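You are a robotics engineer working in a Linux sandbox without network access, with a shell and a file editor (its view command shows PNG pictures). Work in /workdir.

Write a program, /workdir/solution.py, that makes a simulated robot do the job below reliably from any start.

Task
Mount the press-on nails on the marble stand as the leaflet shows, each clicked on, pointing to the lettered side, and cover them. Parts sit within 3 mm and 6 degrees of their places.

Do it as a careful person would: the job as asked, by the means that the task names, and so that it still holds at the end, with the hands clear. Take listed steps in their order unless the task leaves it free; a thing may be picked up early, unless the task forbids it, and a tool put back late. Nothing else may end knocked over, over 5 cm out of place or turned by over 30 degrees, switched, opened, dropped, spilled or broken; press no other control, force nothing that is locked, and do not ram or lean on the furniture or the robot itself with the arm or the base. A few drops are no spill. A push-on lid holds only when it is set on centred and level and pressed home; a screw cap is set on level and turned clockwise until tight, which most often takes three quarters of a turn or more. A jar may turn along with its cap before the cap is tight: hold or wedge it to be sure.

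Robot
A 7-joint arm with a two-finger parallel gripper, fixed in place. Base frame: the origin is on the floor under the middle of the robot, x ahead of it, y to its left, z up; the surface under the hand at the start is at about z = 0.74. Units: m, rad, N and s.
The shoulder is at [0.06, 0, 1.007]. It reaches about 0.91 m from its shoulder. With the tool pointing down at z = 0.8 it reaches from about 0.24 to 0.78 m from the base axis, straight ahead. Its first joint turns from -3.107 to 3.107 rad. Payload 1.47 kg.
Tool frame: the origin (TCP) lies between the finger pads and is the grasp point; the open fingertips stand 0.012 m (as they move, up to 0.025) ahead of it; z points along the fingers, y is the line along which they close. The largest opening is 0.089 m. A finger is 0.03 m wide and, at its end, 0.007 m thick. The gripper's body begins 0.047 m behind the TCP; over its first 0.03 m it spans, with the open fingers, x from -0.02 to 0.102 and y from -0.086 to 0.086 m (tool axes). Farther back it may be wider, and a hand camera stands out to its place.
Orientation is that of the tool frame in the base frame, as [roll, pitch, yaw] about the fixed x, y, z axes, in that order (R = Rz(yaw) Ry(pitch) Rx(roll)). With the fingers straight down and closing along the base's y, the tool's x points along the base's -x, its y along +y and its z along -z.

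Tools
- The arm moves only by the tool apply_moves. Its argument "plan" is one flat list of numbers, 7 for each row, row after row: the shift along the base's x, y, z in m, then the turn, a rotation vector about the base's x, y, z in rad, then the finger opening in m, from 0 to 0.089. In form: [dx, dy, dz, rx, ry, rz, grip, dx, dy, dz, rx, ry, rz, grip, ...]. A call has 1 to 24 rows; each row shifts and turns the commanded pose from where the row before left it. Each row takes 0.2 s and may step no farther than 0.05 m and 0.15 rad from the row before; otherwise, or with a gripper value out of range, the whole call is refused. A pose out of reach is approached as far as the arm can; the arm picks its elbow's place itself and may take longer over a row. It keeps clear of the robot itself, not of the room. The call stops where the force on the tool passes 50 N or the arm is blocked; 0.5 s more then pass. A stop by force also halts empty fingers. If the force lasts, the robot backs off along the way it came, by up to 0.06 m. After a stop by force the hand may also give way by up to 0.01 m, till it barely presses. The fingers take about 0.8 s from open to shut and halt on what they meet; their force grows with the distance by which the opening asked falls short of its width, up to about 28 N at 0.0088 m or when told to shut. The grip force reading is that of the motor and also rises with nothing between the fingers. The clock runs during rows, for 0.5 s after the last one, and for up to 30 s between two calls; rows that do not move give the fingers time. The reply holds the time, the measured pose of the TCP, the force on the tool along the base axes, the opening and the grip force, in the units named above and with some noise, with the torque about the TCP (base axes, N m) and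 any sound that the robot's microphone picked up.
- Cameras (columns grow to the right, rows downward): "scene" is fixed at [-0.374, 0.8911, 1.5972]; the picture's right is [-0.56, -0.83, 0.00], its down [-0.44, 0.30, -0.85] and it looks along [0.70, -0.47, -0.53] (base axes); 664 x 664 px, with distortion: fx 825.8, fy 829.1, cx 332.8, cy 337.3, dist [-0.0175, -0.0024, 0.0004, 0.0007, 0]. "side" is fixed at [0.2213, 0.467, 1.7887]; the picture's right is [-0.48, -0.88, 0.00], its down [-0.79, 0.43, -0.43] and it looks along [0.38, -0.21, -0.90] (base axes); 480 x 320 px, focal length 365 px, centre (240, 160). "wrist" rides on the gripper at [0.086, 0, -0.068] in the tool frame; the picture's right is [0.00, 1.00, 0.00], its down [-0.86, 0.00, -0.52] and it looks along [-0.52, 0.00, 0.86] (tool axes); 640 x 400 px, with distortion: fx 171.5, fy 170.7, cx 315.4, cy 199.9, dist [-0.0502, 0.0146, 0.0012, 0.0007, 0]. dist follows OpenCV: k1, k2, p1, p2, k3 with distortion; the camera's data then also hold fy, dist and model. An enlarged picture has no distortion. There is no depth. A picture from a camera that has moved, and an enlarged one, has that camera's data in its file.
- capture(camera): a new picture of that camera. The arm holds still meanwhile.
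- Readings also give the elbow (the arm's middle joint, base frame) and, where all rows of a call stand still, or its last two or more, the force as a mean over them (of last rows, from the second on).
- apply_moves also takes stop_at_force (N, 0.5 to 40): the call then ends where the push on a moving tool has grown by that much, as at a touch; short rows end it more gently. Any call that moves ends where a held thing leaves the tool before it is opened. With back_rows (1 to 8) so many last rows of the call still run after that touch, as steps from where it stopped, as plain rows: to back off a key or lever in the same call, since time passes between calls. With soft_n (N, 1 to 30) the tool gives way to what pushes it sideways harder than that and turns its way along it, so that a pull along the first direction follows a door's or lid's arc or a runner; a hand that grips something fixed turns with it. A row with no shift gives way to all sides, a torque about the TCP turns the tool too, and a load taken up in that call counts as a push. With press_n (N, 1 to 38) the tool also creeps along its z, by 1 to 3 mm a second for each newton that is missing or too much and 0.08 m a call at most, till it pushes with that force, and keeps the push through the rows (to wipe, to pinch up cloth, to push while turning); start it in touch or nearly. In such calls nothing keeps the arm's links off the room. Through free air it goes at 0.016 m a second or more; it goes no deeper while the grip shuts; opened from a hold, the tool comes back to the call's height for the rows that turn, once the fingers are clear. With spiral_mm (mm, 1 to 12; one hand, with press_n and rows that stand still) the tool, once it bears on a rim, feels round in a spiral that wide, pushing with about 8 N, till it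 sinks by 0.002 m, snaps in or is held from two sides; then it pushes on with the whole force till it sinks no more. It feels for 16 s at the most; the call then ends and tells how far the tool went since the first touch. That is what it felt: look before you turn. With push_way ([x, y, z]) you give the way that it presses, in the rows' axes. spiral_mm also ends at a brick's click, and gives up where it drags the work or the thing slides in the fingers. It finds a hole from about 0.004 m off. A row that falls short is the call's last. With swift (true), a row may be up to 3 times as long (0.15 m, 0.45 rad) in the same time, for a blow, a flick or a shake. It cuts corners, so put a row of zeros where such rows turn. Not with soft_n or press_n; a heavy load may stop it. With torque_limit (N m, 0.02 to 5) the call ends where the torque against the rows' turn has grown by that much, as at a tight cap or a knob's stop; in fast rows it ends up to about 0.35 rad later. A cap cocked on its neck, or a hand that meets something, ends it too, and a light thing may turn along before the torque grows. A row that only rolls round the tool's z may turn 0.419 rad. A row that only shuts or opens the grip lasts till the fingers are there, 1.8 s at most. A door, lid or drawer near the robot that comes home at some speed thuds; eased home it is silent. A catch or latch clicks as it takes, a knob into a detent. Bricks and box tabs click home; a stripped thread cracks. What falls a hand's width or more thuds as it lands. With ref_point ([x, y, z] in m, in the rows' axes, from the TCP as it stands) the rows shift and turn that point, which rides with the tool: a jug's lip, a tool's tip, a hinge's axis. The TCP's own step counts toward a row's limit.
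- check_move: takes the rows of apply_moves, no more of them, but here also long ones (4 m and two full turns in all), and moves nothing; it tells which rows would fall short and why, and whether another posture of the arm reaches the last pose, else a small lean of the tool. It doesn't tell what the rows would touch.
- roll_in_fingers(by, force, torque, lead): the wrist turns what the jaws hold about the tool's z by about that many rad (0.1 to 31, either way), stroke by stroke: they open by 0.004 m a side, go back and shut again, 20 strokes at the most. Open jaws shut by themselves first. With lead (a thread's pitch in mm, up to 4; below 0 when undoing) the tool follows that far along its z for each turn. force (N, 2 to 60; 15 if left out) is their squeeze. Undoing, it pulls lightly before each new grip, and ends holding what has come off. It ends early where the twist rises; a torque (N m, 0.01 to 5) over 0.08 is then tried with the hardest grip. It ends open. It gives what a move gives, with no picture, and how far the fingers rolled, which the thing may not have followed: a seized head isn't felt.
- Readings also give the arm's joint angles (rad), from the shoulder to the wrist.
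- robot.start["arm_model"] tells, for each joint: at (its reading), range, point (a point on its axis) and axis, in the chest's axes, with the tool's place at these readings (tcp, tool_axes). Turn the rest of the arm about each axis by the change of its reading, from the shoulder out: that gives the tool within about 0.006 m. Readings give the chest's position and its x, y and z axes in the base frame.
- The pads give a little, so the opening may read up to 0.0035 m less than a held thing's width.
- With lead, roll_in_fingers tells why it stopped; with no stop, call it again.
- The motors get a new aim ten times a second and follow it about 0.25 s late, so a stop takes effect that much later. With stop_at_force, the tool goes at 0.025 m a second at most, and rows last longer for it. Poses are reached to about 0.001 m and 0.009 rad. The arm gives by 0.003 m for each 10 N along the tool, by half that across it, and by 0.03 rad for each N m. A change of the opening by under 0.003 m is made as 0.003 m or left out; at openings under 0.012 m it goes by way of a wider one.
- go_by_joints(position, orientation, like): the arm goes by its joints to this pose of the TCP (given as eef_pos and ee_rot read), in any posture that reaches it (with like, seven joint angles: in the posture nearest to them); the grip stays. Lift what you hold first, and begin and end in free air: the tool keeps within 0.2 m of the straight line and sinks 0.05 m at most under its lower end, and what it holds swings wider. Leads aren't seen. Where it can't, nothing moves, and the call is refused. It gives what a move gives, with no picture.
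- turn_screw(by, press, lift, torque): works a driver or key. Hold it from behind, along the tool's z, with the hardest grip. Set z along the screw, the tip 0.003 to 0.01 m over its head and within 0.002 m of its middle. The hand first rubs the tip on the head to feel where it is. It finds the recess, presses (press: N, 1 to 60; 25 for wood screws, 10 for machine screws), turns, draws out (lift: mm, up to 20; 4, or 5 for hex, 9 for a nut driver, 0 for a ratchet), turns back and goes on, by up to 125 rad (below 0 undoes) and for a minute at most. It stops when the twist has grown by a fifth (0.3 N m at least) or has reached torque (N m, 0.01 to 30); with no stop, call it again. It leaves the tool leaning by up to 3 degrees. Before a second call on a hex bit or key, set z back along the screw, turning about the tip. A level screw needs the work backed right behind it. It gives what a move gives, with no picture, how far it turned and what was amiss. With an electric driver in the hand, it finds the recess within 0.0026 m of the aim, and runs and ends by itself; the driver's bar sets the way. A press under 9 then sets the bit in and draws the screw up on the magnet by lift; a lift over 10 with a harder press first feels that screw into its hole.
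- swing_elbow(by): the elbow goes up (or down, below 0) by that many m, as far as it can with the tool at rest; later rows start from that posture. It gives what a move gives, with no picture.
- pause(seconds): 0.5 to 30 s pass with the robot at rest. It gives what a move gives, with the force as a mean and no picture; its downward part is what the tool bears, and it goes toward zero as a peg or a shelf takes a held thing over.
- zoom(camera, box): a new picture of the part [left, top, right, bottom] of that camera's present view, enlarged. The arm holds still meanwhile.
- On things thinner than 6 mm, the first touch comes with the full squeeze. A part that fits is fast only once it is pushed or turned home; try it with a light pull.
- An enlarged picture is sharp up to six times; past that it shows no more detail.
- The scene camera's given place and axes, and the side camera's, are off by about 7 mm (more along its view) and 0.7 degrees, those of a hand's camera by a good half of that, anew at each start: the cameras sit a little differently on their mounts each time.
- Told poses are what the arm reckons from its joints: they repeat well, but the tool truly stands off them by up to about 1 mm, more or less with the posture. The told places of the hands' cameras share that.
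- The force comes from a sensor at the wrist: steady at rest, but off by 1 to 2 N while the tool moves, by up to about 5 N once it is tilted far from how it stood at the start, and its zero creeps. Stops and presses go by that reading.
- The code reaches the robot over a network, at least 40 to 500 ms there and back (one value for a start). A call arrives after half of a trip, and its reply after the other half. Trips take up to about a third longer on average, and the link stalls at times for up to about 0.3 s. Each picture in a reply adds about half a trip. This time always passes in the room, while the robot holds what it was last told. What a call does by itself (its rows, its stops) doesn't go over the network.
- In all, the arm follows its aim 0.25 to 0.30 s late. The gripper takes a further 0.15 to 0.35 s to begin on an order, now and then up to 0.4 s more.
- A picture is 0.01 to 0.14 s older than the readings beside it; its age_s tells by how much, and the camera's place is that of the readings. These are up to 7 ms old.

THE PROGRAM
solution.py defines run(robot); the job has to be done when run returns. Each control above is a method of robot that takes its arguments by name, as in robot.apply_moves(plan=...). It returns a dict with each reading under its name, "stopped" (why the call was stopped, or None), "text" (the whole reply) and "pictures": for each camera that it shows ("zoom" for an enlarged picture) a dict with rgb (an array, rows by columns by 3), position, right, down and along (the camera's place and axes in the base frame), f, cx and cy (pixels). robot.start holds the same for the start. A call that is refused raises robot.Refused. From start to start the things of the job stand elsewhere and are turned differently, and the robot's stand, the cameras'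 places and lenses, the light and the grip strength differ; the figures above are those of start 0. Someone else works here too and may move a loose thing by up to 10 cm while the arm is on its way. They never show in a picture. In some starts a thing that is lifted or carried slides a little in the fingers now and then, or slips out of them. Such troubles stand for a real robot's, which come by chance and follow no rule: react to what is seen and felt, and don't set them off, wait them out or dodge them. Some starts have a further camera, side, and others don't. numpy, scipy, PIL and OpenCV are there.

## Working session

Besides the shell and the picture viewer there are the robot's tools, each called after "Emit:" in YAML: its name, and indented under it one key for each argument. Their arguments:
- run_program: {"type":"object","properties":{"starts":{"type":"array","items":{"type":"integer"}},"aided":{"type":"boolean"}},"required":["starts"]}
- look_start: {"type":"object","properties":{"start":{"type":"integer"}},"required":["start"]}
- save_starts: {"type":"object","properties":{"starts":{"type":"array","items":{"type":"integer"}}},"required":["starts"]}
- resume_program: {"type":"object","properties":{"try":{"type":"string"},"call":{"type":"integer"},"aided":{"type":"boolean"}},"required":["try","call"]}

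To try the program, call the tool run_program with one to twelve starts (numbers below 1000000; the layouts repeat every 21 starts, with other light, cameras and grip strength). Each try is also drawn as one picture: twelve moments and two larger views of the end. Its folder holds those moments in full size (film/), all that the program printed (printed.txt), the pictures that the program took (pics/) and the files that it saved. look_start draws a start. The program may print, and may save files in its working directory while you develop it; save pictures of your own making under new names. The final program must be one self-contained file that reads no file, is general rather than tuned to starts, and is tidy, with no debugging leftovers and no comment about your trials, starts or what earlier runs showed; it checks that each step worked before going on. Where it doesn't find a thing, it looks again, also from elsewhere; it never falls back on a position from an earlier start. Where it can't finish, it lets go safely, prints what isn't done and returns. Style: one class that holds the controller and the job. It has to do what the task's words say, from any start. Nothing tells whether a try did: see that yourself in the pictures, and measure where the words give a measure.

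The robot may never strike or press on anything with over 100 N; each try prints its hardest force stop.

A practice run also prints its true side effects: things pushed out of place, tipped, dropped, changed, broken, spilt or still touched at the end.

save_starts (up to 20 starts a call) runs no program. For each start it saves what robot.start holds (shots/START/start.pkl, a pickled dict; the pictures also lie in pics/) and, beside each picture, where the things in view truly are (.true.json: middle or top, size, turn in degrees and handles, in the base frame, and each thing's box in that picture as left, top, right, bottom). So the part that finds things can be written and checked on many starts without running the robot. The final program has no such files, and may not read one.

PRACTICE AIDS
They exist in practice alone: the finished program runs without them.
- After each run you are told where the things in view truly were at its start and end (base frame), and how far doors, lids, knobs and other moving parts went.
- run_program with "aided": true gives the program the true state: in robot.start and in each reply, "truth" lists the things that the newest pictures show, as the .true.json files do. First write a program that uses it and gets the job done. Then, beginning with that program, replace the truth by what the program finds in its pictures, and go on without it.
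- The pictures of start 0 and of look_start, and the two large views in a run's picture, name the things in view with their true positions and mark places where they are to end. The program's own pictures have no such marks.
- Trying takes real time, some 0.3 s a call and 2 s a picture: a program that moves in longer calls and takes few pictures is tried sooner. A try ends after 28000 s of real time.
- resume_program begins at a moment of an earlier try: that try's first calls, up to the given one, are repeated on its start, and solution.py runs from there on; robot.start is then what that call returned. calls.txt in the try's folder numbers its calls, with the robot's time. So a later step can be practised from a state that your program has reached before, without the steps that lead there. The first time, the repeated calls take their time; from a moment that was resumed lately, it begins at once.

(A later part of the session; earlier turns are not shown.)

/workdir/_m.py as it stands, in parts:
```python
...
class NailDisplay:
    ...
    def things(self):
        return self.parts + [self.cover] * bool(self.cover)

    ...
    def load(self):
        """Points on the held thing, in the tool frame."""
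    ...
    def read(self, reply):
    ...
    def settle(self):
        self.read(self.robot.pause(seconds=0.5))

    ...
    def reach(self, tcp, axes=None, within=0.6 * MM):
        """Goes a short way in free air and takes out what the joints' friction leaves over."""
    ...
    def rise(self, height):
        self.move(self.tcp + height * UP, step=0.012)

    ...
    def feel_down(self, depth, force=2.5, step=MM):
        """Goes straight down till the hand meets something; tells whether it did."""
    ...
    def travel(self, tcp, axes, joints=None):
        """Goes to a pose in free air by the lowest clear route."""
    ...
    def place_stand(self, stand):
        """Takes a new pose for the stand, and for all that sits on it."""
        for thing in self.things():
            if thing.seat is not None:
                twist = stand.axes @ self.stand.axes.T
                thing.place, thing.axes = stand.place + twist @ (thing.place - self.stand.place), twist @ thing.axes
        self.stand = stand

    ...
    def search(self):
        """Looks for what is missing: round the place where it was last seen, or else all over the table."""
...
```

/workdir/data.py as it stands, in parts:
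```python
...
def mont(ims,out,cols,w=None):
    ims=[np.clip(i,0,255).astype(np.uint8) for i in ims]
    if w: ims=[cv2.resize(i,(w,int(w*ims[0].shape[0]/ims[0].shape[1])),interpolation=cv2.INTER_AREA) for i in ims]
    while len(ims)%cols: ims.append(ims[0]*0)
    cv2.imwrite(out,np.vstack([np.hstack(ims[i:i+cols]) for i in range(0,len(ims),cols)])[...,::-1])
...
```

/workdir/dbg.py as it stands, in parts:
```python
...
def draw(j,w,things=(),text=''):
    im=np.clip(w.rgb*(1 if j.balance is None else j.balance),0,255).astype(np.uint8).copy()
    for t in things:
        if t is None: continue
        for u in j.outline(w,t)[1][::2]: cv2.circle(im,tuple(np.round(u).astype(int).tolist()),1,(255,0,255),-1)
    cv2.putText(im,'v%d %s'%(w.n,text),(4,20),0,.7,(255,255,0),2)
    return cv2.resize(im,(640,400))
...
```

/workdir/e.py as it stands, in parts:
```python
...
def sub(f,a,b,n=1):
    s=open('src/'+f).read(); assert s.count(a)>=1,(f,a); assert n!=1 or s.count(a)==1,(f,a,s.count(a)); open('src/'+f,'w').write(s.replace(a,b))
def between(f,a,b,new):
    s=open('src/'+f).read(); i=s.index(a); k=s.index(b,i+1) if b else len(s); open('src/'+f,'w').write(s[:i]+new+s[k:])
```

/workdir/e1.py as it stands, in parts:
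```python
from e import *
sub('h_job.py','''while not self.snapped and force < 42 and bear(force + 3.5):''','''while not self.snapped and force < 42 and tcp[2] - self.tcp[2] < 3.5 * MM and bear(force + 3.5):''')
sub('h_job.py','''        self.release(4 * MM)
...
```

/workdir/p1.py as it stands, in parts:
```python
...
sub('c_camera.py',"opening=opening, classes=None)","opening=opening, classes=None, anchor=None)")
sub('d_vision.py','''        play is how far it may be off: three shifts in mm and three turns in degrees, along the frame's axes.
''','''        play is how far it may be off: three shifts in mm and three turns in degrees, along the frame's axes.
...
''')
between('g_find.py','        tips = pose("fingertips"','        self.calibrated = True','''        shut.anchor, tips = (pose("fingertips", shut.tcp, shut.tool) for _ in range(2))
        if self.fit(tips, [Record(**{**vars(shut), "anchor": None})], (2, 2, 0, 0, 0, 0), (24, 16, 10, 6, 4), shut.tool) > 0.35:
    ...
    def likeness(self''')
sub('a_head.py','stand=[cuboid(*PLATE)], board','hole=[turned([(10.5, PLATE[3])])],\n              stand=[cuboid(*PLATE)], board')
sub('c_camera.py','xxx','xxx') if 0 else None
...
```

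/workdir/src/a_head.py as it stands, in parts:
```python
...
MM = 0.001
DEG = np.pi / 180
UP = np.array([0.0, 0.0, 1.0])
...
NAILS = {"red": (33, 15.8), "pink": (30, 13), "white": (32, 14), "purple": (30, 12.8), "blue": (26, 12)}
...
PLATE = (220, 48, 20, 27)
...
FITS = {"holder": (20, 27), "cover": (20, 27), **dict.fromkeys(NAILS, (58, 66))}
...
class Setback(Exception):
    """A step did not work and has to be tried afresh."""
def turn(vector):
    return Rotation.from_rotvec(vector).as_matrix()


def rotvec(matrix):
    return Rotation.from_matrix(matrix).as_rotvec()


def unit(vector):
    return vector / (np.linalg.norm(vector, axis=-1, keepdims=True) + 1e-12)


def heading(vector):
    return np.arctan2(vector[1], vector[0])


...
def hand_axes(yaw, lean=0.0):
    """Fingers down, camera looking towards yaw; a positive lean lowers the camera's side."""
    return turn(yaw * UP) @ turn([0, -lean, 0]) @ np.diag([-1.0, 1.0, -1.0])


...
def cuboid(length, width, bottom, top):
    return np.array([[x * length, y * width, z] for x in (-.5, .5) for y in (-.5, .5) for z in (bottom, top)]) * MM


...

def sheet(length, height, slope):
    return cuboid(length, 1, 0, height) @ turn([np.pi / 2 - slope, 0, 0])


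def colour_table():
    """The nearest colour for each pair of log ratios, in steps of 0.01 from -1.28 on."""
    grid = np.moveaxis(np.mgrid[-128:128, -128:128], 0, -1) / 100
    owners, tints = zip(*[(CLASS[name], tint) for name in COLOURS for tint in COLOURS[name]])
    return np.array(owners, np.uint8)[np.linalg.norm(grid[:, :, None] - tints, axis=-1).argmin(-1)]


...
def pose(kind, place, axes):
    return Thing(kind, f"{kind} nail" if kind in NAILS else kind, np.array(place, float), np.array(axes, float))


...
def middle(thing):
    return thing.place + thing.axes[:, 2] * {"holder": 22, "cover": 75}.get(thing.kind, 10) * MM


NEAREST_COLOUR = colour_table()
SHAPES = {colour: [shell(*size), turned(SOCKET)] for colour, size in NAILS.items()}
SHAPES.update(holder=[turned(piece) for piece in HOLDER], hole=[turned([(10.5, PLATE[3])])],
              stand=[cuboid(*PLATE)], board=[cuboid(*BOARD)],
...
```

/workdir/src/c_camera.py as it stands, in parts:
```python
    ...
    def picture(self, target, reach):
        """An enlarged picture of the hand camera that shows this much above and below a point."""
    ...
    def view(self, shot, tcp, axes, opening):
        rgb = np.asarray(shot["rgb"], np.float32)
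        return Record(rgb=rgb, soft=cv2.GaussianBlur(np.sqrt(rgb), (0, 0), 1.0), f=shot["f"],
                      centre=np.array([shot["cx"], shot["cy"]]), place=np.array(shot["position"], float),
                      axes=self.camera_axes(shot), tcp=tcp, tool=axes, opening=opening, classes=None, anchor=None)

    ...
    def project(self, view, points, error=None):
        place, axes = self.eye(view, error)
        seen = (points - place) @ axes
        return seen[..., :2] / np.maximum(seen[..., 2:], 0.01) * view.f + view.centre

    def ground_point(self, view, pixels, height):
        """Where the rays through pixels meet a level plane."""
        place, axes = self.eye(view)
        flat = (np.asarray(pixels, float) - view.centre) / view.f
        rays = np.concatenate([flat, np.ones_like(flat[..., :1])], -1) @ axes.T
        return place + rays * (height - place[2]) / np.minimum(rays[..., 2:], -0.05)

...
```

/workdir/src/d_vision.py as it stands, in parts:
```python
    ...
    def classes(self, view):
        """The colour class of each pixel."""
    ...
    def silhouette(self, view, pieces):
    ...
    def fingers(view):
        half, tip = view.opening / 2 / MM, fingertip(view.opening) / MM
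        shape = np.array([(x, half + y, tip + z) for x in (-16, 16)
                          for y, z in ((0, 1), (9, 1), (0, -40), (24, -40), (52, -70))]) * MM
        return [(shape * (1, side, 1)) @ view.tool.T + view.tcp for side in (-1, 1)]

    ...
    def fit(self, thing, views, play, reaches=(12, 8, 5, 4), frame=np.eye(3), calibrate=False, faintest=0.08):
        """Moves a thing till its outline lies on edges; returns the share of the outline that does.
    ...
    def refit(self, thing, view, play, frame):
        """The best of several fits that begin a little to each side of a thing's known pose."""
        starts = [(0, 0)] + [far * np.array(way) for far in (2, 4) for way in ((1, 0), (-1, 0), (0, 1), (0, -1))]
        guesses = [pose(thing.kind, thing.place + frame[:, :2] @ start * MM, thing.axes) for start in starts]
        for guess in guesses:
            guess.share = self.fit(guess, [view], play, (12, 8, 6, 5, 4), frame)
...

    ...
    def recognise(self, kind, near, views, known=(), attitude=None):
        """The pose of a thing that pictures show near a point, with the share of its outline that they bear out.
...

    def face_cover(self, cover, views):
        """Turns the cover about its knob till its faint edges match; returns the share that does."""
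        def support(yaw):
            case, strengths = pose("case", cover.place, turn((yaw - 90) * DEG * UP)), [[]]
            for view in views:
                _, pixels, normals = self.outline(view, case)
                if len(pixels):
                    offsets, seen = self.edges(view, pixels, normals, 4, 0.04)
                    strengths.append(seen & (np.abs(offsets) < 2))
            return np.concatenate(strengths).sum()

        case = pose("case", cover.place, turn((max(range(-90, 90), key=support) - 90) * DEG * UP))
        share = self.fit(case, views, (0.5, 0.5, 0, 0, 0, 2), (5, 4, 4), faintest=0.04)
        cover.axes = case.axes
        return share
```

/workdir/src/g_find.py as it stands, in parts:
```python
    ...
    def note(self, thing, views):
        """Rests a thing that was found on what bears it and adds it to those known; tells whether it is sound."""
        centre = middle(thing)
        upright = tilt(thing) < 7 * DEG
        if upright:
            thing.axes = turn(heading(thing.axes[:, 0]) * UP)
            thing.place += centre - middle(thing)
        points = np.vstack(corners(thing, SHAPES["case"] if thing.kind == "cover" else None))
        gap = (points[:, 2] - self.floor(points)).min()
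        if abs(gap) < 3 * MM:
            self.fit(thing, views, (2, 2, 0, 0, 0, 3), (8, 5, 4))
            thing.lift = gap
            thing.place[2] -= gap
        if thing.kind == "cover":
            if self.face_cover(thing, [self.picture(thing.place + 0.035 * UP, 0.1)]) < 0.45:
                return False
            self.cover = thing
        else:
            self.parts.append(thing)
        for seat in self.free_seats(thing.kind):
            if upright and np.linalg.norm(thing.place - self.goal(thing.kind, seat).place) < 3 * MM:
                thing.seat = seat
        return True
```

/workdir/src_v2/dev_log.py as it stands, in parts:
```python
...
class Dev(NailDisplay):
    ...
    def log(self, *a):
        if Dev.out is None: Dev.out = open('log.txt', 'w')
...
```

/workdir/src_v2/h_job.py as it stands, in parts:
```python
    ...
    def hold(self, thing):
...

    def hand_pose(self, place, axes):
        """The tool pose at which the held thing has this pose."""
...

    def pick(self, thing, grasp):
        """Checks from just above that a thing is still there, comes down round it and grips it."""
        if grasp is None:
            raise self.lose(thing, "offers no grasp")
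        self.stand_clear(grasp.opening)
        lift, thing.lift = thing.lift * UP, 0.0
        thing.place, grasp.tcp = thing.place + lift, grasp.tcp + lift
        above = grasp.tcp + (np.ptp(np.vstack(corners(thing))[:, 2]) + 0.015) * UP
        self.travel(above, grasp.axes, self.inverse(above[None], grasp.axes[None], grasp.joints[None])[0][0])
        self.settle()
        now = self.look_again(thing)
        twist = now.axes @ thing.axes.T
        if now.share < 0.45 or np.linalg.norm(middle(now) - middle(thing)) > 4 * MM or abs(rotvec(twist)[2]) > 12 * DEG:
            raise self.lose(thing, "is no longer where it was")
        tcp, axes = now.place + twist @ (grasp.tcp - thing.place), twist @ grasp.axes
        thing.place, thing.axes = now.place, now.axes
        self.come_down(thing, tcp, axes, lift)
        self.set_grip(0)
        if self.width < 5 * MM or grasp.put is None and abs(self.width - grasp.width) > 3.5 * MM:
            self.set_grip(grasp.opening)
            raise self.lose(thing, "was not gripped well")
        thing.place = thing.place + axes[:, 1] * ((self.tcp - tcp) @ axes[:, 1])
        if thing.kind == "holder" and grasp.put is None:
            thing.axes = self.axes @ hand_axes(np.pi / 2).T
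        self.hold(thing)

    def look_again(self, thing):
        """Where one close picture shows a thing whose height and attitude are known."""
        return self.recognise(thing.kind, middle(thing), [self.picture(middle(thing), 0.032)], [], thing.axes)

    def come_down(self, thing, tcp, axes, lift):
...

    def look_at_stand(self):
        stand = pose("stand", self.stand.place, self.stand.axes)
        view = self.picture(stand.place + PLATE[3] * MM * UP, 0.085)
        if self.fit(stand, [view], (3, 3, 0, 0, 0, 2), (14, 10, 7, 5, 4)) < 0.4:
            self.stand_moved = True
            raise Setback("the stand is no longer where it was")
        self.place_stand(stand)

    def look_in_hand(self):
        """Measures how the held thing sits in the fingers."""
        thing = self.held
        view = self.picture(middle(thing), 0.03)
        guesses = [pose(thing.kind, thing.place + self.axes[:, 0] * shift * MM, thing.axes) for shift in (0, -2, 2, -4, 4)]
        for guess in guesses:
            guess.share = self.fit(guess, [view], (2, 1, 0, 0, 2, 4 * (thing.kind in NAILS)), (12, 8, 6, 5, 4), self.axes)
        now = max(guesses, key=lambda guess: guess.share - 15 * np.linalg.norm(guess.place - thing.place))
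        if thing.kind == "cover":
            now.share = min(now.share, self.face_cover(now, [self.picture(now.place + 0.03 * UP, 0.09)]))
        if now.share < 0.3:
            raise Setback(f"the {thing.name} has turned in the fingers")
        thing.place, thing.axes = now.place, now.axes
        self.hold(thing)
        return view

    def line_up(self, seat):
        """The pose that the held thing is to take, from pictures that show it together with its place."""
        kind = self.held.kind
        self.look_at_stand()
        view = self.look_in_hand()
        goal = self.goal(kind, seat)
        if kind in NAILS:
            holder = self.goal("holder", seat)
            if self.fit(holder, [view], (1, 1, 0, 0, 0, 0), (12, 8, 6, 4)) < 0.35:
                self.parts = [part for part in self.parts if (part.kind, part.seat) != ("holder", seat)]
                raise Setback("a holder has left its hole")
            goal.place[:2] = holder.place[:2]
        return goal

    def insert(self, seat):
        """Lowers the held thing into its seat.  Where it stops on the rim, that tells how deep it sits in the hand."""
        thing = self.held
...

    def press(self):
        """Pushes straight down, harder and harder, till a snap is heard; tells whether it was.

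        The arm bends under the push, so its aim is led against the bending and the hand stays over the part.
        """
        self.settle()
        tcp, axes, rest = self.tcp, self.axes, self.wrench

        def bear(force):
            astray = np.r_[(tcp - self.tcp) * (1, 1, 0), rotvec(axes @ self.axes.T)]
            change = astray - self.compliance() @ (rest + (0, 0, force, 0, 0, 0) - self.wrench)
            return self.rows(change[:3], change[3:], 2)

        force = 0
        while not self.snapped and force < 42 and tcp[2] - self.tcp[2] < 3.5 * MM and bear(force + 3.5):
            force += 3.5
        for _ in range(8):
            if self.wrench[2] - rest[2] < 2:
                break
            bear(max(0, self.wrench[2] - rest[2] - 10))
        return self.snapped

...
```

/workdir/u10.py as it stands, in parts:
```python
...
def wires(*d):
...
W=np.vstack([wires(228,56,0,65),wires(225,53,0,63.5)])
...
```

```bash
cd /workdir; python3 u10.py
```

```text
start0 N 0.39/0.20 e0.6 | 0.31/0.14  0.4  1.9 y 0.7 | 0.33/0.24  0.7 -0.8 y 0.6 | 0.36/0.19  0.8 -0.3 y 1.7 
start1 N 0.35/0.18 e-0.1 | 0.35/0.13  0.7 -0.4 y-0.1 | 0.38/0.19  0.4 -1.2 y-0.2 | 0.35/0.19  1.1 -0.4 y 1.6 | 0.34/0.20  1.1  0.0 y 2.3 
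start2 N 0.37/0.16 e0.7 | 0.35/0.10  0.4 -1.1 y 0.0 | 0.39/0.23  0.4 -1.1 y-0.1 
start3 N 0.28/0.09 e0.4 | 0.36/0.11  1.1  0.4 y 0.7 | 0.33/0.20  0.7  0.0 y 0.5 
start4 N 0.34/0.13 e-0.1 N 0.27/0.11 e0.5 | 0.35/0.09  0.4 -0.4 y 0.2 | 0.40/0.19  0.4 -0.4 y 0.1 
start5 N 0.35/0.17 e-0.3 | 0.36/0.13  1.1 -0.7 y 0.1 | 0.39/0.18  0.4 -0.4 y-0.0 
start6 N 0.29/0.21 e-0.5 
start7 N 0.45/0.26 e0.0 
start8 N 0.35/0.17 e0.4 | 0.33/0.11  1.5  0.4 y 0.4 | 0.32/0.20  1.6 -1.5 y 0.7 
start9 N 0.40/0.19 e0.6 | 0.30/0.12 -1.1  0.0 y-0.5 | 0.29/0.19 -0.4 -0.4 y-1.1 
start10 N 0.25/0.09 e0.3 N 0.36/0.15 e0.4 N 0.31/0.14 e-0.1 N 0.20/0.07 e-0.4 N 0.30/0.12 e0.4 | 0.36/0.09  0.8 -0.4 y 0.9 | 0.33/0.21  0.3 -0.8 y 1.0 | 0.34/0.20  0.8  0.4 y 2.2 | 0.39/0.21  0.7  0.0 y 3.6 
start11 N 0.38/0.24 e0.1 | 0.29/0.10  0.0  0.0 y 0.1 | 0.38/0.21  0.0 -1.1 y 0.3 
start12 N 0.23/0.22 e-3.7 
start13 N 0.41/0.16 e0.0 | 0.36/0.14  0.4  0.8 y-1.0 | 0.34/0.21 -0.1  0.4 y-1.2 
start14 | 0.32/0.10  0.4 -2.3 y 0.4 | 0.32/0.22 -0.4 -1.5 y 0.4 | 0.33/0.19  0.8 -1.9 y-0.0 | 0.33/0.19  0.7 -3.1 y 0.5 
start15 N 0.31/0.14 e0.0 | 0.32/0.09  0.4  0.0 y-0.5 | 0.35/0.20  0.3 -0.7 y-0.4 
start16 N 0.38/0.14 e0.6 N 0.25/0.07 e1.0 
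start17 N 0.44/0.18 e0.1 
0.5641417503356934
```

```bash
cd /workdir; cat > w3.py <<'E'
import u10
from u10 import *
def mk(strong):
  def scores(j,view,places,axes):
    g=cv2.GaussianBlur(np.log(view.rgb.mean(2)+5),(0,0),1.2)
    slope=np.dstack([cv2.Sobel(g,-1,1,0),cv2.Sobel(g,-1,0,1)])/8*(1-j.silhouette(view,j.fingers(view))[...,None])
    px=j.project(view,W.reshape(-1,3)@axes.transpose(0,2,1)+places[:,None]).astype(np.float32)
    G=cv2.remap(slope.astype(np.float32),px,None,cv2.INTER_LINEAR).reshape(len(places),-1,10,2); px=px.reshape(G.shape)
    n=unit((px[:,:,-1]-px[:,:,0])[...,::-1]*(1,-1))
    m=np.linalg.norm(G,axis=-1).mean(2)
    c=np.abs((G.mean(2)*n).sum(-1))/(m+EPS)
    return ((c**2-.15)*(m>0)/(1+(m/strong)**2)).mean(1)
  return scores
def face(j,c,view,span,scores):
    c=pose('cover',c.place,c.axes)
    for yaws,sh in ((np.arange(-span,span,.5),(-1.5,0,1.5)),(np.arange(-1,1.01,.1),np.arange(-1.6,1.7,.2))):
        T=np.array(list(product((0,),sh,yaws))); A=turn(T[:,2:]*DEG*UP)@c.axes; P=c.place+A[:,:,1]*T[:,1:2]*MM
        s=scores(j,view,P,A); k=s.argmax(); far=s[np.abs(T[:,2]-T[k,2])>3]
        if len(far): c.rival=far.max()
        c.place,c.axes,c.share=P[k],A[k],s[k]
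    return c
for run in ['016_start%d'%s for s in range(6)]+['017_start%d'%s for s in range(6,18)]:
    L=open('runs/'+run+'/log.txt').read(); j=None; print(run[4:],end=' ')
    for m in list(re.finditer(r'note <cover \[([^]]*)\][^\n]*\n[^\n]*fit case \[v(\d+)\]',L))[:2]:
        j,v=load(run,int(m[2]),j); T=[x for x in things(v) if 'cover' in x['name']][0]; t0=time.time()
        for st in (9,.05,.025):
            c=face(j,pose('cover',np.array(m[1].split(),float)*MM,turn(-np.pi/2*UP)),v,90,mk(st))
            print('%.2f/%.2f e%.1f'%(c.share,c.rival,(heading(c.axes[:,0])/DEG-T['yaw']+90)%180-90),end=' ')
        print('N',end=' ')
    for m in list(re.finditer(r'hold [^\n]*<cover[^\n]*\n[^\n]*in_hand v(\d+)',L))[1:2]:
        j,v=load(run,int(m[1])-1,j); h=j.held; c0=pose('cover',h.place,j.axes@hand_axes(np.pi/2).T); j.fit(c0,[v],(2,1,0,0,0,0),(20,12,8,6,5,4),j.axes); p0=c0.place; j,v=load(run,int(m[1]),j)
        for st in (9,.05,.025):
            c=face(j,c0,v,8,mk(st)); d=j.axes.T@(c.place-p0)*1e3
            print('| %.2f/%.2f %4.1f y%4.1f'%(c.share,c.rival,d[0],rotvec(c.axes@(j.axes@hand_axes(np.pi/2).T).T)[2]/DEG),end=' ')
    print()
E
python3 w3.py
```

```text
start0 0.37/0.20 e0.9 0.32/0.14 e0.9 0.25/0.10 e0.9 N | 0.32/0.22  1.5 y-0.0 | 0.20/0.10  0.4 y 0.9 | 0.13/0.05  0.4 y 0.9 
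start1 0.31/0.16 e-0.3 0.28/0.14 e-0.3 0.22/0.13 e0.3 N | 0.35/0.19  0.0 y 0.0 | 0.23/0.12 -0.2 y-0.2 | 0.15/0.07 -0.6 y 0.0 
start2 0.37/0.16 e0.7 0.30/0.12 e0.7 0.22/0.09 e0.7 N | 0.37/0.19  0.4 y-0.2 | 0.23/0.10  0.4 y-0.2 | 0.15/0.05  0.4 y-0.2 
start3 0.28/0.12 e0.4 0.25/0.11 e0.4 0.20/0.09 e1.0 N | 0.34/0.22  0.9 y 0.4 | 0.25/0.12  0.4 y 0.7 | 0.17/0.06  0.5 y 0.7 
start4 0.34/0.12 e-0.1 0.30/0.11 e-0.1 0.24/0.08 e-0.1 N 0.25/0.10 e0.6 0.21/0.08 e0.6 0.17/0.07 e0.7 N | 0.40/0.19  0.6 y 0.2 | 0.23/0.10  0.1 y 0.1 | 0.16/0.06  0.2 y 0.1 
start5 0.31/0.18 e-1.0 0.26/0.15 e-1.0 0.19/0.11 e-1.2 N | 0.38/0.17  0.2 y-0.0 | 0.25/0.09  0.6 y 0.2 | 0.17/0.05  0.6 y 0.2 
start6 0.28/0.21 e-0.5 0.22/0.17 e-0.5 0.16/0.13 e-1.7 N 
start7 0.45/0.25 e0.0 0.36/0.20 e0.0 0.27/0.15 e0.0 N 
start8 0.34/0.16 e0.3 0.29/0.12 e0.4 0.22/0.08 e0.4 N | 0.32/0.20  2.5 y 1.2 | 0.20/0.10  1.2 y 0.3 | 0.12/0.05  1.2 y 0.3 
start9 0.38/0.17 e0.5 0.26/0.13 e0.2 0.19/0.09 e0.2 N | 0.28/0.17 -0.4 y-0.9 | 0.19/0.11 -0.2 y-1.0 | 0.12/0.06 -1.4 y-0.3 
start10 0.23/0.09 e0.2 0.19/0.07 e0.2 0.15/0.05 e0.2 N 0.35/0.11 e0.4 0.28/0.10 e0.4 0.21/0.06 e0.4 N | 0.32/0.21  0.7 y 0.9 | 0.19/0.11  0.0 y 0.8 | 0.13/0.07  0.0 y 0.8 
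start11 0.37/0.21 e0.4 0.28/0.15 e0.4 0.20/0.11 e0.3 N | 0.37/0.22 -0.2 y 0.1 | 0.27/0.12 -0.2 y 0.1 | 0.18/0.07 -0.2 y 0.1 
start12 0.23/0.22 e-3.5 0.20/0.19 e-3.5 0.16/0.14 e-2.9 N 
start13 0.41/0.16 e0.0 0.31/0.11 e0.0 0.22/0.08 e0.0 N | 0.32/0.20 -0.1 y-1.2 | 0.22/0.11 -0.5 y-0.9 | 0.16/0.06 -0.5 y-0.9 
start14 | 0.28/0.22  0.0 y-0.3 | 0.17/0.11  0.0 y-0.6 | 0.11/0.06  0.0 y-0.6 
start15 0.31/0.13 e0.0 0.27/0.12 e-0.2 0.21/0.09 e-0.2 N | 0.34/0.20  0.2 y-0.3 | 0.21/0.12 -0.2 y-0.5 | 0.15/0.07 -0.2 y-0.5 
start16 0.38/0.13 e0.6 0.33/0.11 e0.6 0.26/0.08 e0.6 N 0.25/0.07 e1.0 0.23/0.06 e1.0 0.19/0.04 e1.0 N 
start17 0.44/0.17 e0.1 0.37/0.14 e0.1 0.28/0.11 e0.1 N 
```

```bash
cd /workdir; grep -n -A2 "note <cover" runs/017_start12/log.txt | cut -c1-170; grep -n -A2 "note <cover" runs/017_start6/log.txt | cut -c1-170; python3 - <<'E'
from u10 import *
ims=[]
for run in ('017_start12','017_start6'):
    m=re.search(r'note <cover \[([^]]*)\][^\n]*\n[^\n]*fit case \[v(\d+)\]',open('runs/'+run+'/log.txt').read()); j,v=load(run,int(m[2])); T=[x for x in things(v) if 'cover' in x['name']][0]; print(T['centre'],T['yaw'])
    c=pose('cover',np.array(m[1].split(),float)*MM,turn(T['yaw']*DEG*UP))
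    g=np.log(v.rgb.mean(2)+5); g=cv2.GaussianBlur(g,(0,0),.8)-cv2.GaussianBlur(g,(0,0),12); im=np.dstack([np.clip(128+g*900,0,255).astype(np.uint8)]*3)
    im=cv2.resize(im,None,fx=1.25,fy=1.25)
    for u in j.project(v,W[:,::5].reshape(-1,3)@c.axes.T+c.place): cv2.circle(im,tuple(np.round((u+.5)*1.25-.5).astype(int).tolist()),1,(255,0,0),-1)
    ims.append(im)
mont(ims,'m.png',2,800)
E
```

```text
21: 133.8 #91    note <cover [633.9  56.1 740.3] rpy[ 0.9  3.3 -0.3] s0.81> [v17 v18]
22- 133.8 #92     fit case [v19] s0.69 d [-0.19 -0.38  0.  ] [ 0.    0.   -0.01]
23- 133.8 #92     -> True cpu 0.3
21: 125.2 #93    note <cover [682.5  19.7 739.4] rpy[0.7 3.6 2.2] s0.84> [v17 v18]
22- 125.2 #94     fit case [v19] s0.80 d [0.04 0.42 0.  ] [0.   0.   0.07]
23- 125.2 #94     -> True cpu 0.2
[0.64, 0.055, 0.782] -90.0
[0.688, 0.02, 0.782] -88.0
```

View /workdir/m.png

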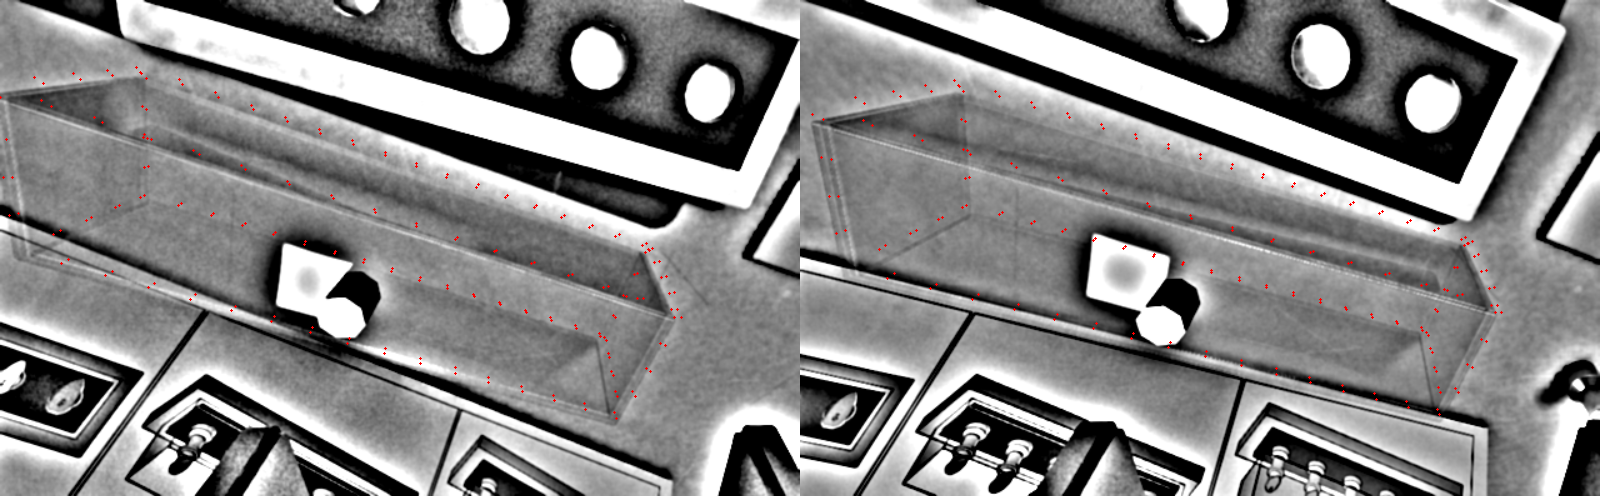

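```bash
cd /workdir; cat > p2.py <<'E'
from e import *
sub('a_head.py','''def sheet(length''','''def wires(*box):
    """The edges of a box, cut into short runs of ten points each."""
    points, runs = cuboid(*box), []
    for i, bit in product(range(8), (1, 2, 4)):
        if not i & bit:
            count = round(np.linalg.norm(points[i | bit] - points[i]) / 0.028)
            runs.append(np.linspace(points[i], points[i | bit], 10 * count + 2)[1:-1].reshape(count, 10, 3))
    return np.vstack(runs)


def sheet(length''')
sub('a_head.py','''NEAREST_COLOUR = colour_table()
''','''NEAREST_COLOUR = colour_table()
COVER_WIRES = np.vstack([wires(228, 56, 0, 65), wires(225, 53, 0, 63.5)])
''')
between('d_vision.py','    def face_cover',None,'''    def face_cover(self, cover, span):
        """Turns the clear cover about its knob, by up to so many degrees, till its faint edges match a new picture."""
        view = self.picture(cover.place + 0.03 * UP, 0.095)
        shade = cv2.GaussianBlur(np.log(view.rgb.mean(2) + 5), (0, 0), 1.2)
        slopes = np.dstack([cv2.Sobel(shade, -1, 1, 0), cv2.Sobel(shade, -1, 0, 1)]) / 8
        slopes[self.silhouette(view, self.fingers(view)) > 0] = 0
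        for yaws, shifts in ((np.arange(-span, span, 0.5), (-1.5, 0, 1.5)), (np.arange(-10, 11) / 10, np.arange(-8, 9) / 5)):
            yaw, shift = np.array(list(product(yaws, shifts))).T
            axes = turn(np.outer(yaw * DEG, UP)) @ cover.axes
            places = cover.place + axes[:, :, 1] * shift[:, None] * MM
            pixels = self.project(view, COVER_WIRES.reshape(-1, 3) @ axes.transpose(0, 2, 1) + places[:, None])
            slope = cv2.remap(slopes, pixels.astype(np.float32), None, cv2.INTER_LINEAR).reshape(len(axes), -1, 10, 2)
            normal = unit((pixels[:, 9::10] - pixels[:, ::10])[..., ::-1] * (1, -1))
            strength = np.linalg.norm(slope, axis=-1).mean(2)
            agreement = (slope.mean(2) * normal).sum(-1) / (strength + 0.002)
            score = ((agreement ** 2 - 0.15) * (strength > 0) / (1 + (strength / 0.05) ** 2)).mean(1)
            cover.place, cover.axes = places[score.argmax()], axes[score.argmax()]
        cover.share = min(cover.share, 4 * score.max())
''')
sub('g_find.py','''            if self.face_cover(thing, [self.picture(thing.place + 0.035 * UP, 0.1)]) < 0.45:
                return False
            self.cover = thing
''','''            thing.axes = turn(-np.pi / 2 * UP)
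            self.face_cover(thing, 90)
            if thing.share < 0.5:
                return False
            self.cover = thing
''')
sub('h_job.py','''        return self.recognise(thing.kind, middle(thing), [self.picture(middle(thing), 0.032)], [], thing.axes)
''','''        now = self.recognise(thing.kind, middle(thing), [self.picture(middle(thing), 0.032)], [], thing.axes)
        if thing.kind == "cover":
            self.face_cover(now, 25)
        return now
''')
sub('h_job.py','> 4 * MM or abs(rotvec(twist)[2]) > 12','> 9 * MM or abs(rotvec(twist)[2]) > 12')
between('h_job.py','    def look_at_stand','    def press(','''    def look_at_stand(self):
        view = self.picture(self.stand.place + PLATE[3] * MM * UP, 0.085)
        stand = pose("stand", self.stand.place, self.stand.axes)
        if self.fit(stand, [view], (3, 3, 3, 0, 0, 2), (14, 10, 7, 5, 4)) < 0.4:
            self.stand_moved = True
            raise Setback("the stand is no longer where it was")
        top = PLATE[3] * MM * UP
        stand.place = self.ground_point(view, self.project(view, stand.place + top), self.table + top[2]) - top
        self.place_stand(stand)

    def look_at_seat(self, kind, seat, view):
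        """Corrects the stand's place by one of its holes or holders; tells whether a picture shows it."""
        known = self.goal("holder", seat)
        if kind == "hole":
            known = pose(kind, np.r_[known.place[:2], self.table], known.axes)
        now = self.refit(known, view, (2, 2, 0, 0, 0, 0), known.axes)
        if now.share > 0.4:
            self.place_stand(pose("stand", self.stand.place + now.place - known.place, self.stand.axes))
        return now.share > 0.4

    def look_in_hand(self):
        """Measures how the held thing sits in the fingers."""
        thing = self.held
        view = self.picture(middle(thing) - 0.008 * UP * (thing.kind == "holder"), 0.032)
        now = self.refit(thing, view, (2, 1, 0, 0, 2, 4 * (thing.kind in NAILS)), self.axes)
        if thing.kind == "cover":
            now.place, now.axes = now.place + middle(now) - middle(pose("cover", now.place, thing.axes)), thing.axes
            self.face_cover(now, 20)
        if now.share < 0.3:
            raise Setback(f"the {thing.name} has turned in the fingers")
        thing.place, thing.axes = now.place, now.axes
        self.hold(thing)
        return view

    def line_up(self, seat):
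        """The pose that the held thing is to take, from a picture that shows it just above its place."""
        kind = self.held.kind
        view = self.look_in_hand()
        if kind == "cover":
            self.look_at_stand()
        elif not self.look_at_seat("holder" if kind in NAILS else "hole", seat, view):
            self.look_at_stand()
            if kind in NAILS:
                self.parts = [part for part in self.parts if (part.kind, part.seat) != ("holder", seat)]
            raise Setback(f"the place for the {self.held.name} is not as it should be")
        return self.goal(kind, seat)

    def insert(self, seat):
        """Lowers the held thing into its seat.  Where it stops on the rim, that tells how deep it sits in the hand."""
        thing = self.held
        depth = (FITS[thing.kind][1] - FITS[thing.kind][0]) * MM
        goal = self.goal(thing.kind, seat)
        self.travel(*self.hand_pose(np.r_[goal.place[:2], self.table + 0.095], goal.axes))
        self.settle()
        self.look_at_stand()
        self.look_in_hand()
        goal = self.goal(thing.kind, seat)
        self.reach(*self.hand_pose(goal.place + (depth + 6 * MM) * UP, goal.axes))
        for offset in ((0, 0), (0, 0), (0, 1), (0, -1), (1, 0), (-1, 0)):
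            goal = self.line_up(seat)
            aim = goal.place + self.stand.axes[:, :2] @ offset * MM
            self.reach(*self.hand_pose(aim + (depth + 2.5 * MM) * UP, goal.axes), 0.4 * MM)
            self.snapped = False
            self.feel_down(depth + 12 * MM, force=7)
            height = thing.place[2] - goal.place[2]
            if height < depth / 2:
                return
            thing.place[2] += depth - height
            self.hold(thing)
            self.rise(6 * MM)
            self.settle()
        raise Setback(f"the {thing.name} does not go in")

''')
sub('h_job.py','force < 42 and','force < (31 if self.held else 42) and')
E
python3 p2.py; grep -n "recognise \[v[0-9]*\] <white" runs/01[67]*/log.txt | sed -E 's/ +/ /g; s/runs\///; s/log.txt//' | awk '{print}' | grep -E "s0\.[0-5]" | cut -c1-200;  grep -n "recognise \[v[0-9]*\] <" runs/01[67]*/log.txt | sed -E 's/ +/ /g; s/runs\///; s/log.txt//' | grep -v white| grep -E "s0\.[0-5]" | cut -c1-200
```

```text
017_start17/:645:1210.1 #1009 recognise [v143] <white [ 613.6 -281.8 739.7] rpy[-26.7 7.1 119.8] s0.25> d [-2.59 -3.7 0. ] dyaw 0.3
017_start6/:468: 994.4 #736 recognise [v117] <white [587.2 -14.5 797.8] rpy[ 0.3 0.1 170.6] s0.10> d [-10.24 -13.49 0. ] dyaw -5.6
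016_start0/:199: 512.6 #360 recognise [v64] <holder [510.8 156.3 760. ] rpy[ -0.1 -0. -81.7] s0.59> d [0.15 0.6 0. ] dyaw 3.8
016_start3/:298: 615.2 #497 recognise [v82] <holder [531.8 247.4 760.1] rpy[ 0.3 -0.1 -94.8] s0.56> d [1.19 0.69 0. ] dyaw 4.6
016_start4/:643:1149.0 #961 recognise [v136] <cover [694.4 49.5 739.8] rpy[ 0. 0. -81.3] s0.08> d [-11.51 -12.18 0. ] dyaw 2.8
016_start5/:491: 984.9 #806 recognise [v108] <blue [ 585.7 -169. 753.5] rpy[-88.4 2. 39.3] s0.56> d [-1.51 -0.91 0. ] dyaw 1.8
017_start10/:223: 561.7 #392 recognise [v72] <holder [528. 253. 760.1] rpy[ -0.2 -0.2 -84.2] s0.57> d [-0.16 0.01 0. ] dyaw -0.6
017_start10/:353: 917.1 #635 recognise [v104] <pink [390.1 91.4 747. ] rpy[-91.2 -1.9 0.2] s0.57> d [-0.3 0.96 0. ] dyaw 0.7
017_start11/:181: 416.9 #342 recognise [v61] <holder [526.3 55.4 760.1] rpy[ -0.4 0.2 -80.8] s0.57> d [ 0.76 0.45 -0. ] dyaw 3.2
017_start11/:291: 640.7 #522 recognise [v81] <holder [517.1 142.8 760.1] rpy[ -0.2 -0.2 -84. ] s0.54> d [ 0.35 0.28 -0. ] dyaw 0.1
017_start12/:140: 395.8 #264 recognise [v55] <holder [557.8 -18.5 759.9] rpy[ 0.4 0.1 -89.1] s0.31> d [ 6.95 0.75 -0. ] dyaw -4.0
017_start15/:271: 578.5 #465 recognise [v78] <holder [539.2 106.3 759.9] rpy[ -0. -0. -88.6] s0.59> d [ 0.62 -0.19 0. ] dyaw 2.2
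017_start16/:236: 455.2 #395 recognise [v74] <holder [544.2 -78.4 760.7] rpy[ -0.2 -0.1 -88.2] s0.53> d [ 0.03 -3.12 0. ] dyaw 0.6
017_start16/:319: 646.3 #554 recognise [v105] <holder [543.9 -79.5 762.9] rpy[ 0. 0. -5.7] s0.51> d [ 1.01 -1.56 0. ] dyaw -0.5
017_start16/:343: 682.4 #584 recognise [v110] <holder [545. -79.3 760.7] rpy[ -0.1 -0.3 -84.8] s0.59> d [ 0.69 -0.26 -0. ] dyaw 3.8
017_start16/:405: 777.2 #667 recognise [v124] <holder [543.2 -34.6 760.7] rpy[ 0.2 -0.8 -87.7] s0.54> d [-0.14 -1.81 -0. ] dyaw 1.1
017_start16/:443: 835.7 #718 recognise [v132] <holder [543.3 9.7 760.7] rpy[ 0.2 -0.1 -87.2] s0.53> d [ 1.26 -1.01 -0. ] dyaw 1.1
017_start16/:471: 876.1 #753 recognise [v138] <holder [541.9 53.6 760.7] rpy[ -0.2 -0.1 -86.8] s0.52> d [ 0.67 -0.39 -0. ] dyaw 1.6
017_start16/:500: 922.8 #792 recognise [v144] <holder [540.7 97.1 760.7] rpy[ -0.2 -0. -95.5] s0.47> d [ 0.57 -0.31 0. ] dyaw -6.7
017_start16/:742:1401.4 #1162 recognise [v193] <pink [387.1 106.5 748.3] rpy[ -92.4 -3.7 -149.6] s0.54> d [ 2.74 -1.78 0. ] dyaw 0.9
017_start17/:241: 520.9 #421 recognise [v69] <holder [599.8 368.6 750.4] rpy[92.4 0.5 91.9] s0.00> d [-12. -12. 0.] dyaw 0.0
017_start17/:619:1167.3 #978 recognise [v136] <pink [449.5 124.1 753.9] rpy[-137.2 -1.5 41.8] s0.15> d [ -5.93 -12.86 0. ] dyaw -16.3
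017_start6/:117: 335.2 #244 recognise [v50] <holder [598. -88.9 759.8] rpy[ 0. -0.2 -84.7] s0.53> d [ 0.47 -2.23 0. ] dyaw 6.0
017_start6/:178: 438.6 #327 recognise [v62] <holder [598.7 -45.4 759.8] rpy[ 0.1 -0.5 -92.7] s0.48> d [ 0.58 -1.91 -0. ] dyaw -1.6
017_start6/:183: 449.3 #335 recognise [v63] <holder [705.6 225.6 739.2] rpy[0. 0. 2.2] s0.44> d [2.06 0.27 0. ] dyaw 0.3
017_start6/:211: 492.6 #369 recognise [v71] <holder [635.3 393. 746.8] rpy[ 0. 0. -6.4] s0.58> d [2.67 1.44 0. ] dyaw -4.2
017_start6/:266: 590.2 #446 recognise [v82] <holder [599.1 -0.2 759.8] rpy[ 0.1 0.3 -88.8] s0.53> d [0.4 0.09 0. ] dyaw 1.9
017_start6/:271: 604.9 #457 recognise [v83] <holder [535.8 160.6 749.9] rpy[ 93.7 54.8 -33.7] s0.56> d [ 2.29 1.09 -0. ] dyaw 0.0
017_start6/:409: 893.4 #661 recognise [v106] <red [ 672.1 -330.9 741.3] rpy[ 0. 0. 35.] s0.04> d [-11.99 -12.1 0. ] dyaw 0.6
017_start8/:320: 847.9 #562 recognise [v88] <holder [603.4 134.6 760. ] rpy[ 0. 0.1 -85. ] s0.55> d [ 0.82 0.43 -0. ] dyaw 0.4
017_start9/:134: 322.4 #275 recognise [v52] <holder [543.9 466. 738.9] rpy[0. 0. 1.1] s0.55> d [0.4 1.47 0. ] dyaw -3.2
017_start9/:604:1140.0 #984 recognise [v125] <cover [628.9 -86.1 739.5] rpy[ 0. 0. -89.] s0.55> d [1.01 0. 0. ] dyaw 0.2
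```

```bash
cd /workdir; python3 - <<'E'
from dbg import *
ims=[]
for run,n in (('017_start6',117),('017_start6',63),('017_start17',143),('017_start12',55),('017_start16',144)):
    j,v=load(run,n); ims.append(draw(j,v,[],run[4:]))
j,v=load('017_start6',117); c=j.classes(v); pal=np.array([(0,160,0),(0,0,120),(160,110,60),(200,150,255),(255,255,255),(255,200,0),(255,0,0),(255,130,160),(140,0,200),(0,120,255),(0,0,0)],np.uint8); ims.append(cv2.resize(pal[c],(640,400)))
mont(ims,'m.png',3,530)
E
```

```text
(no output)
```

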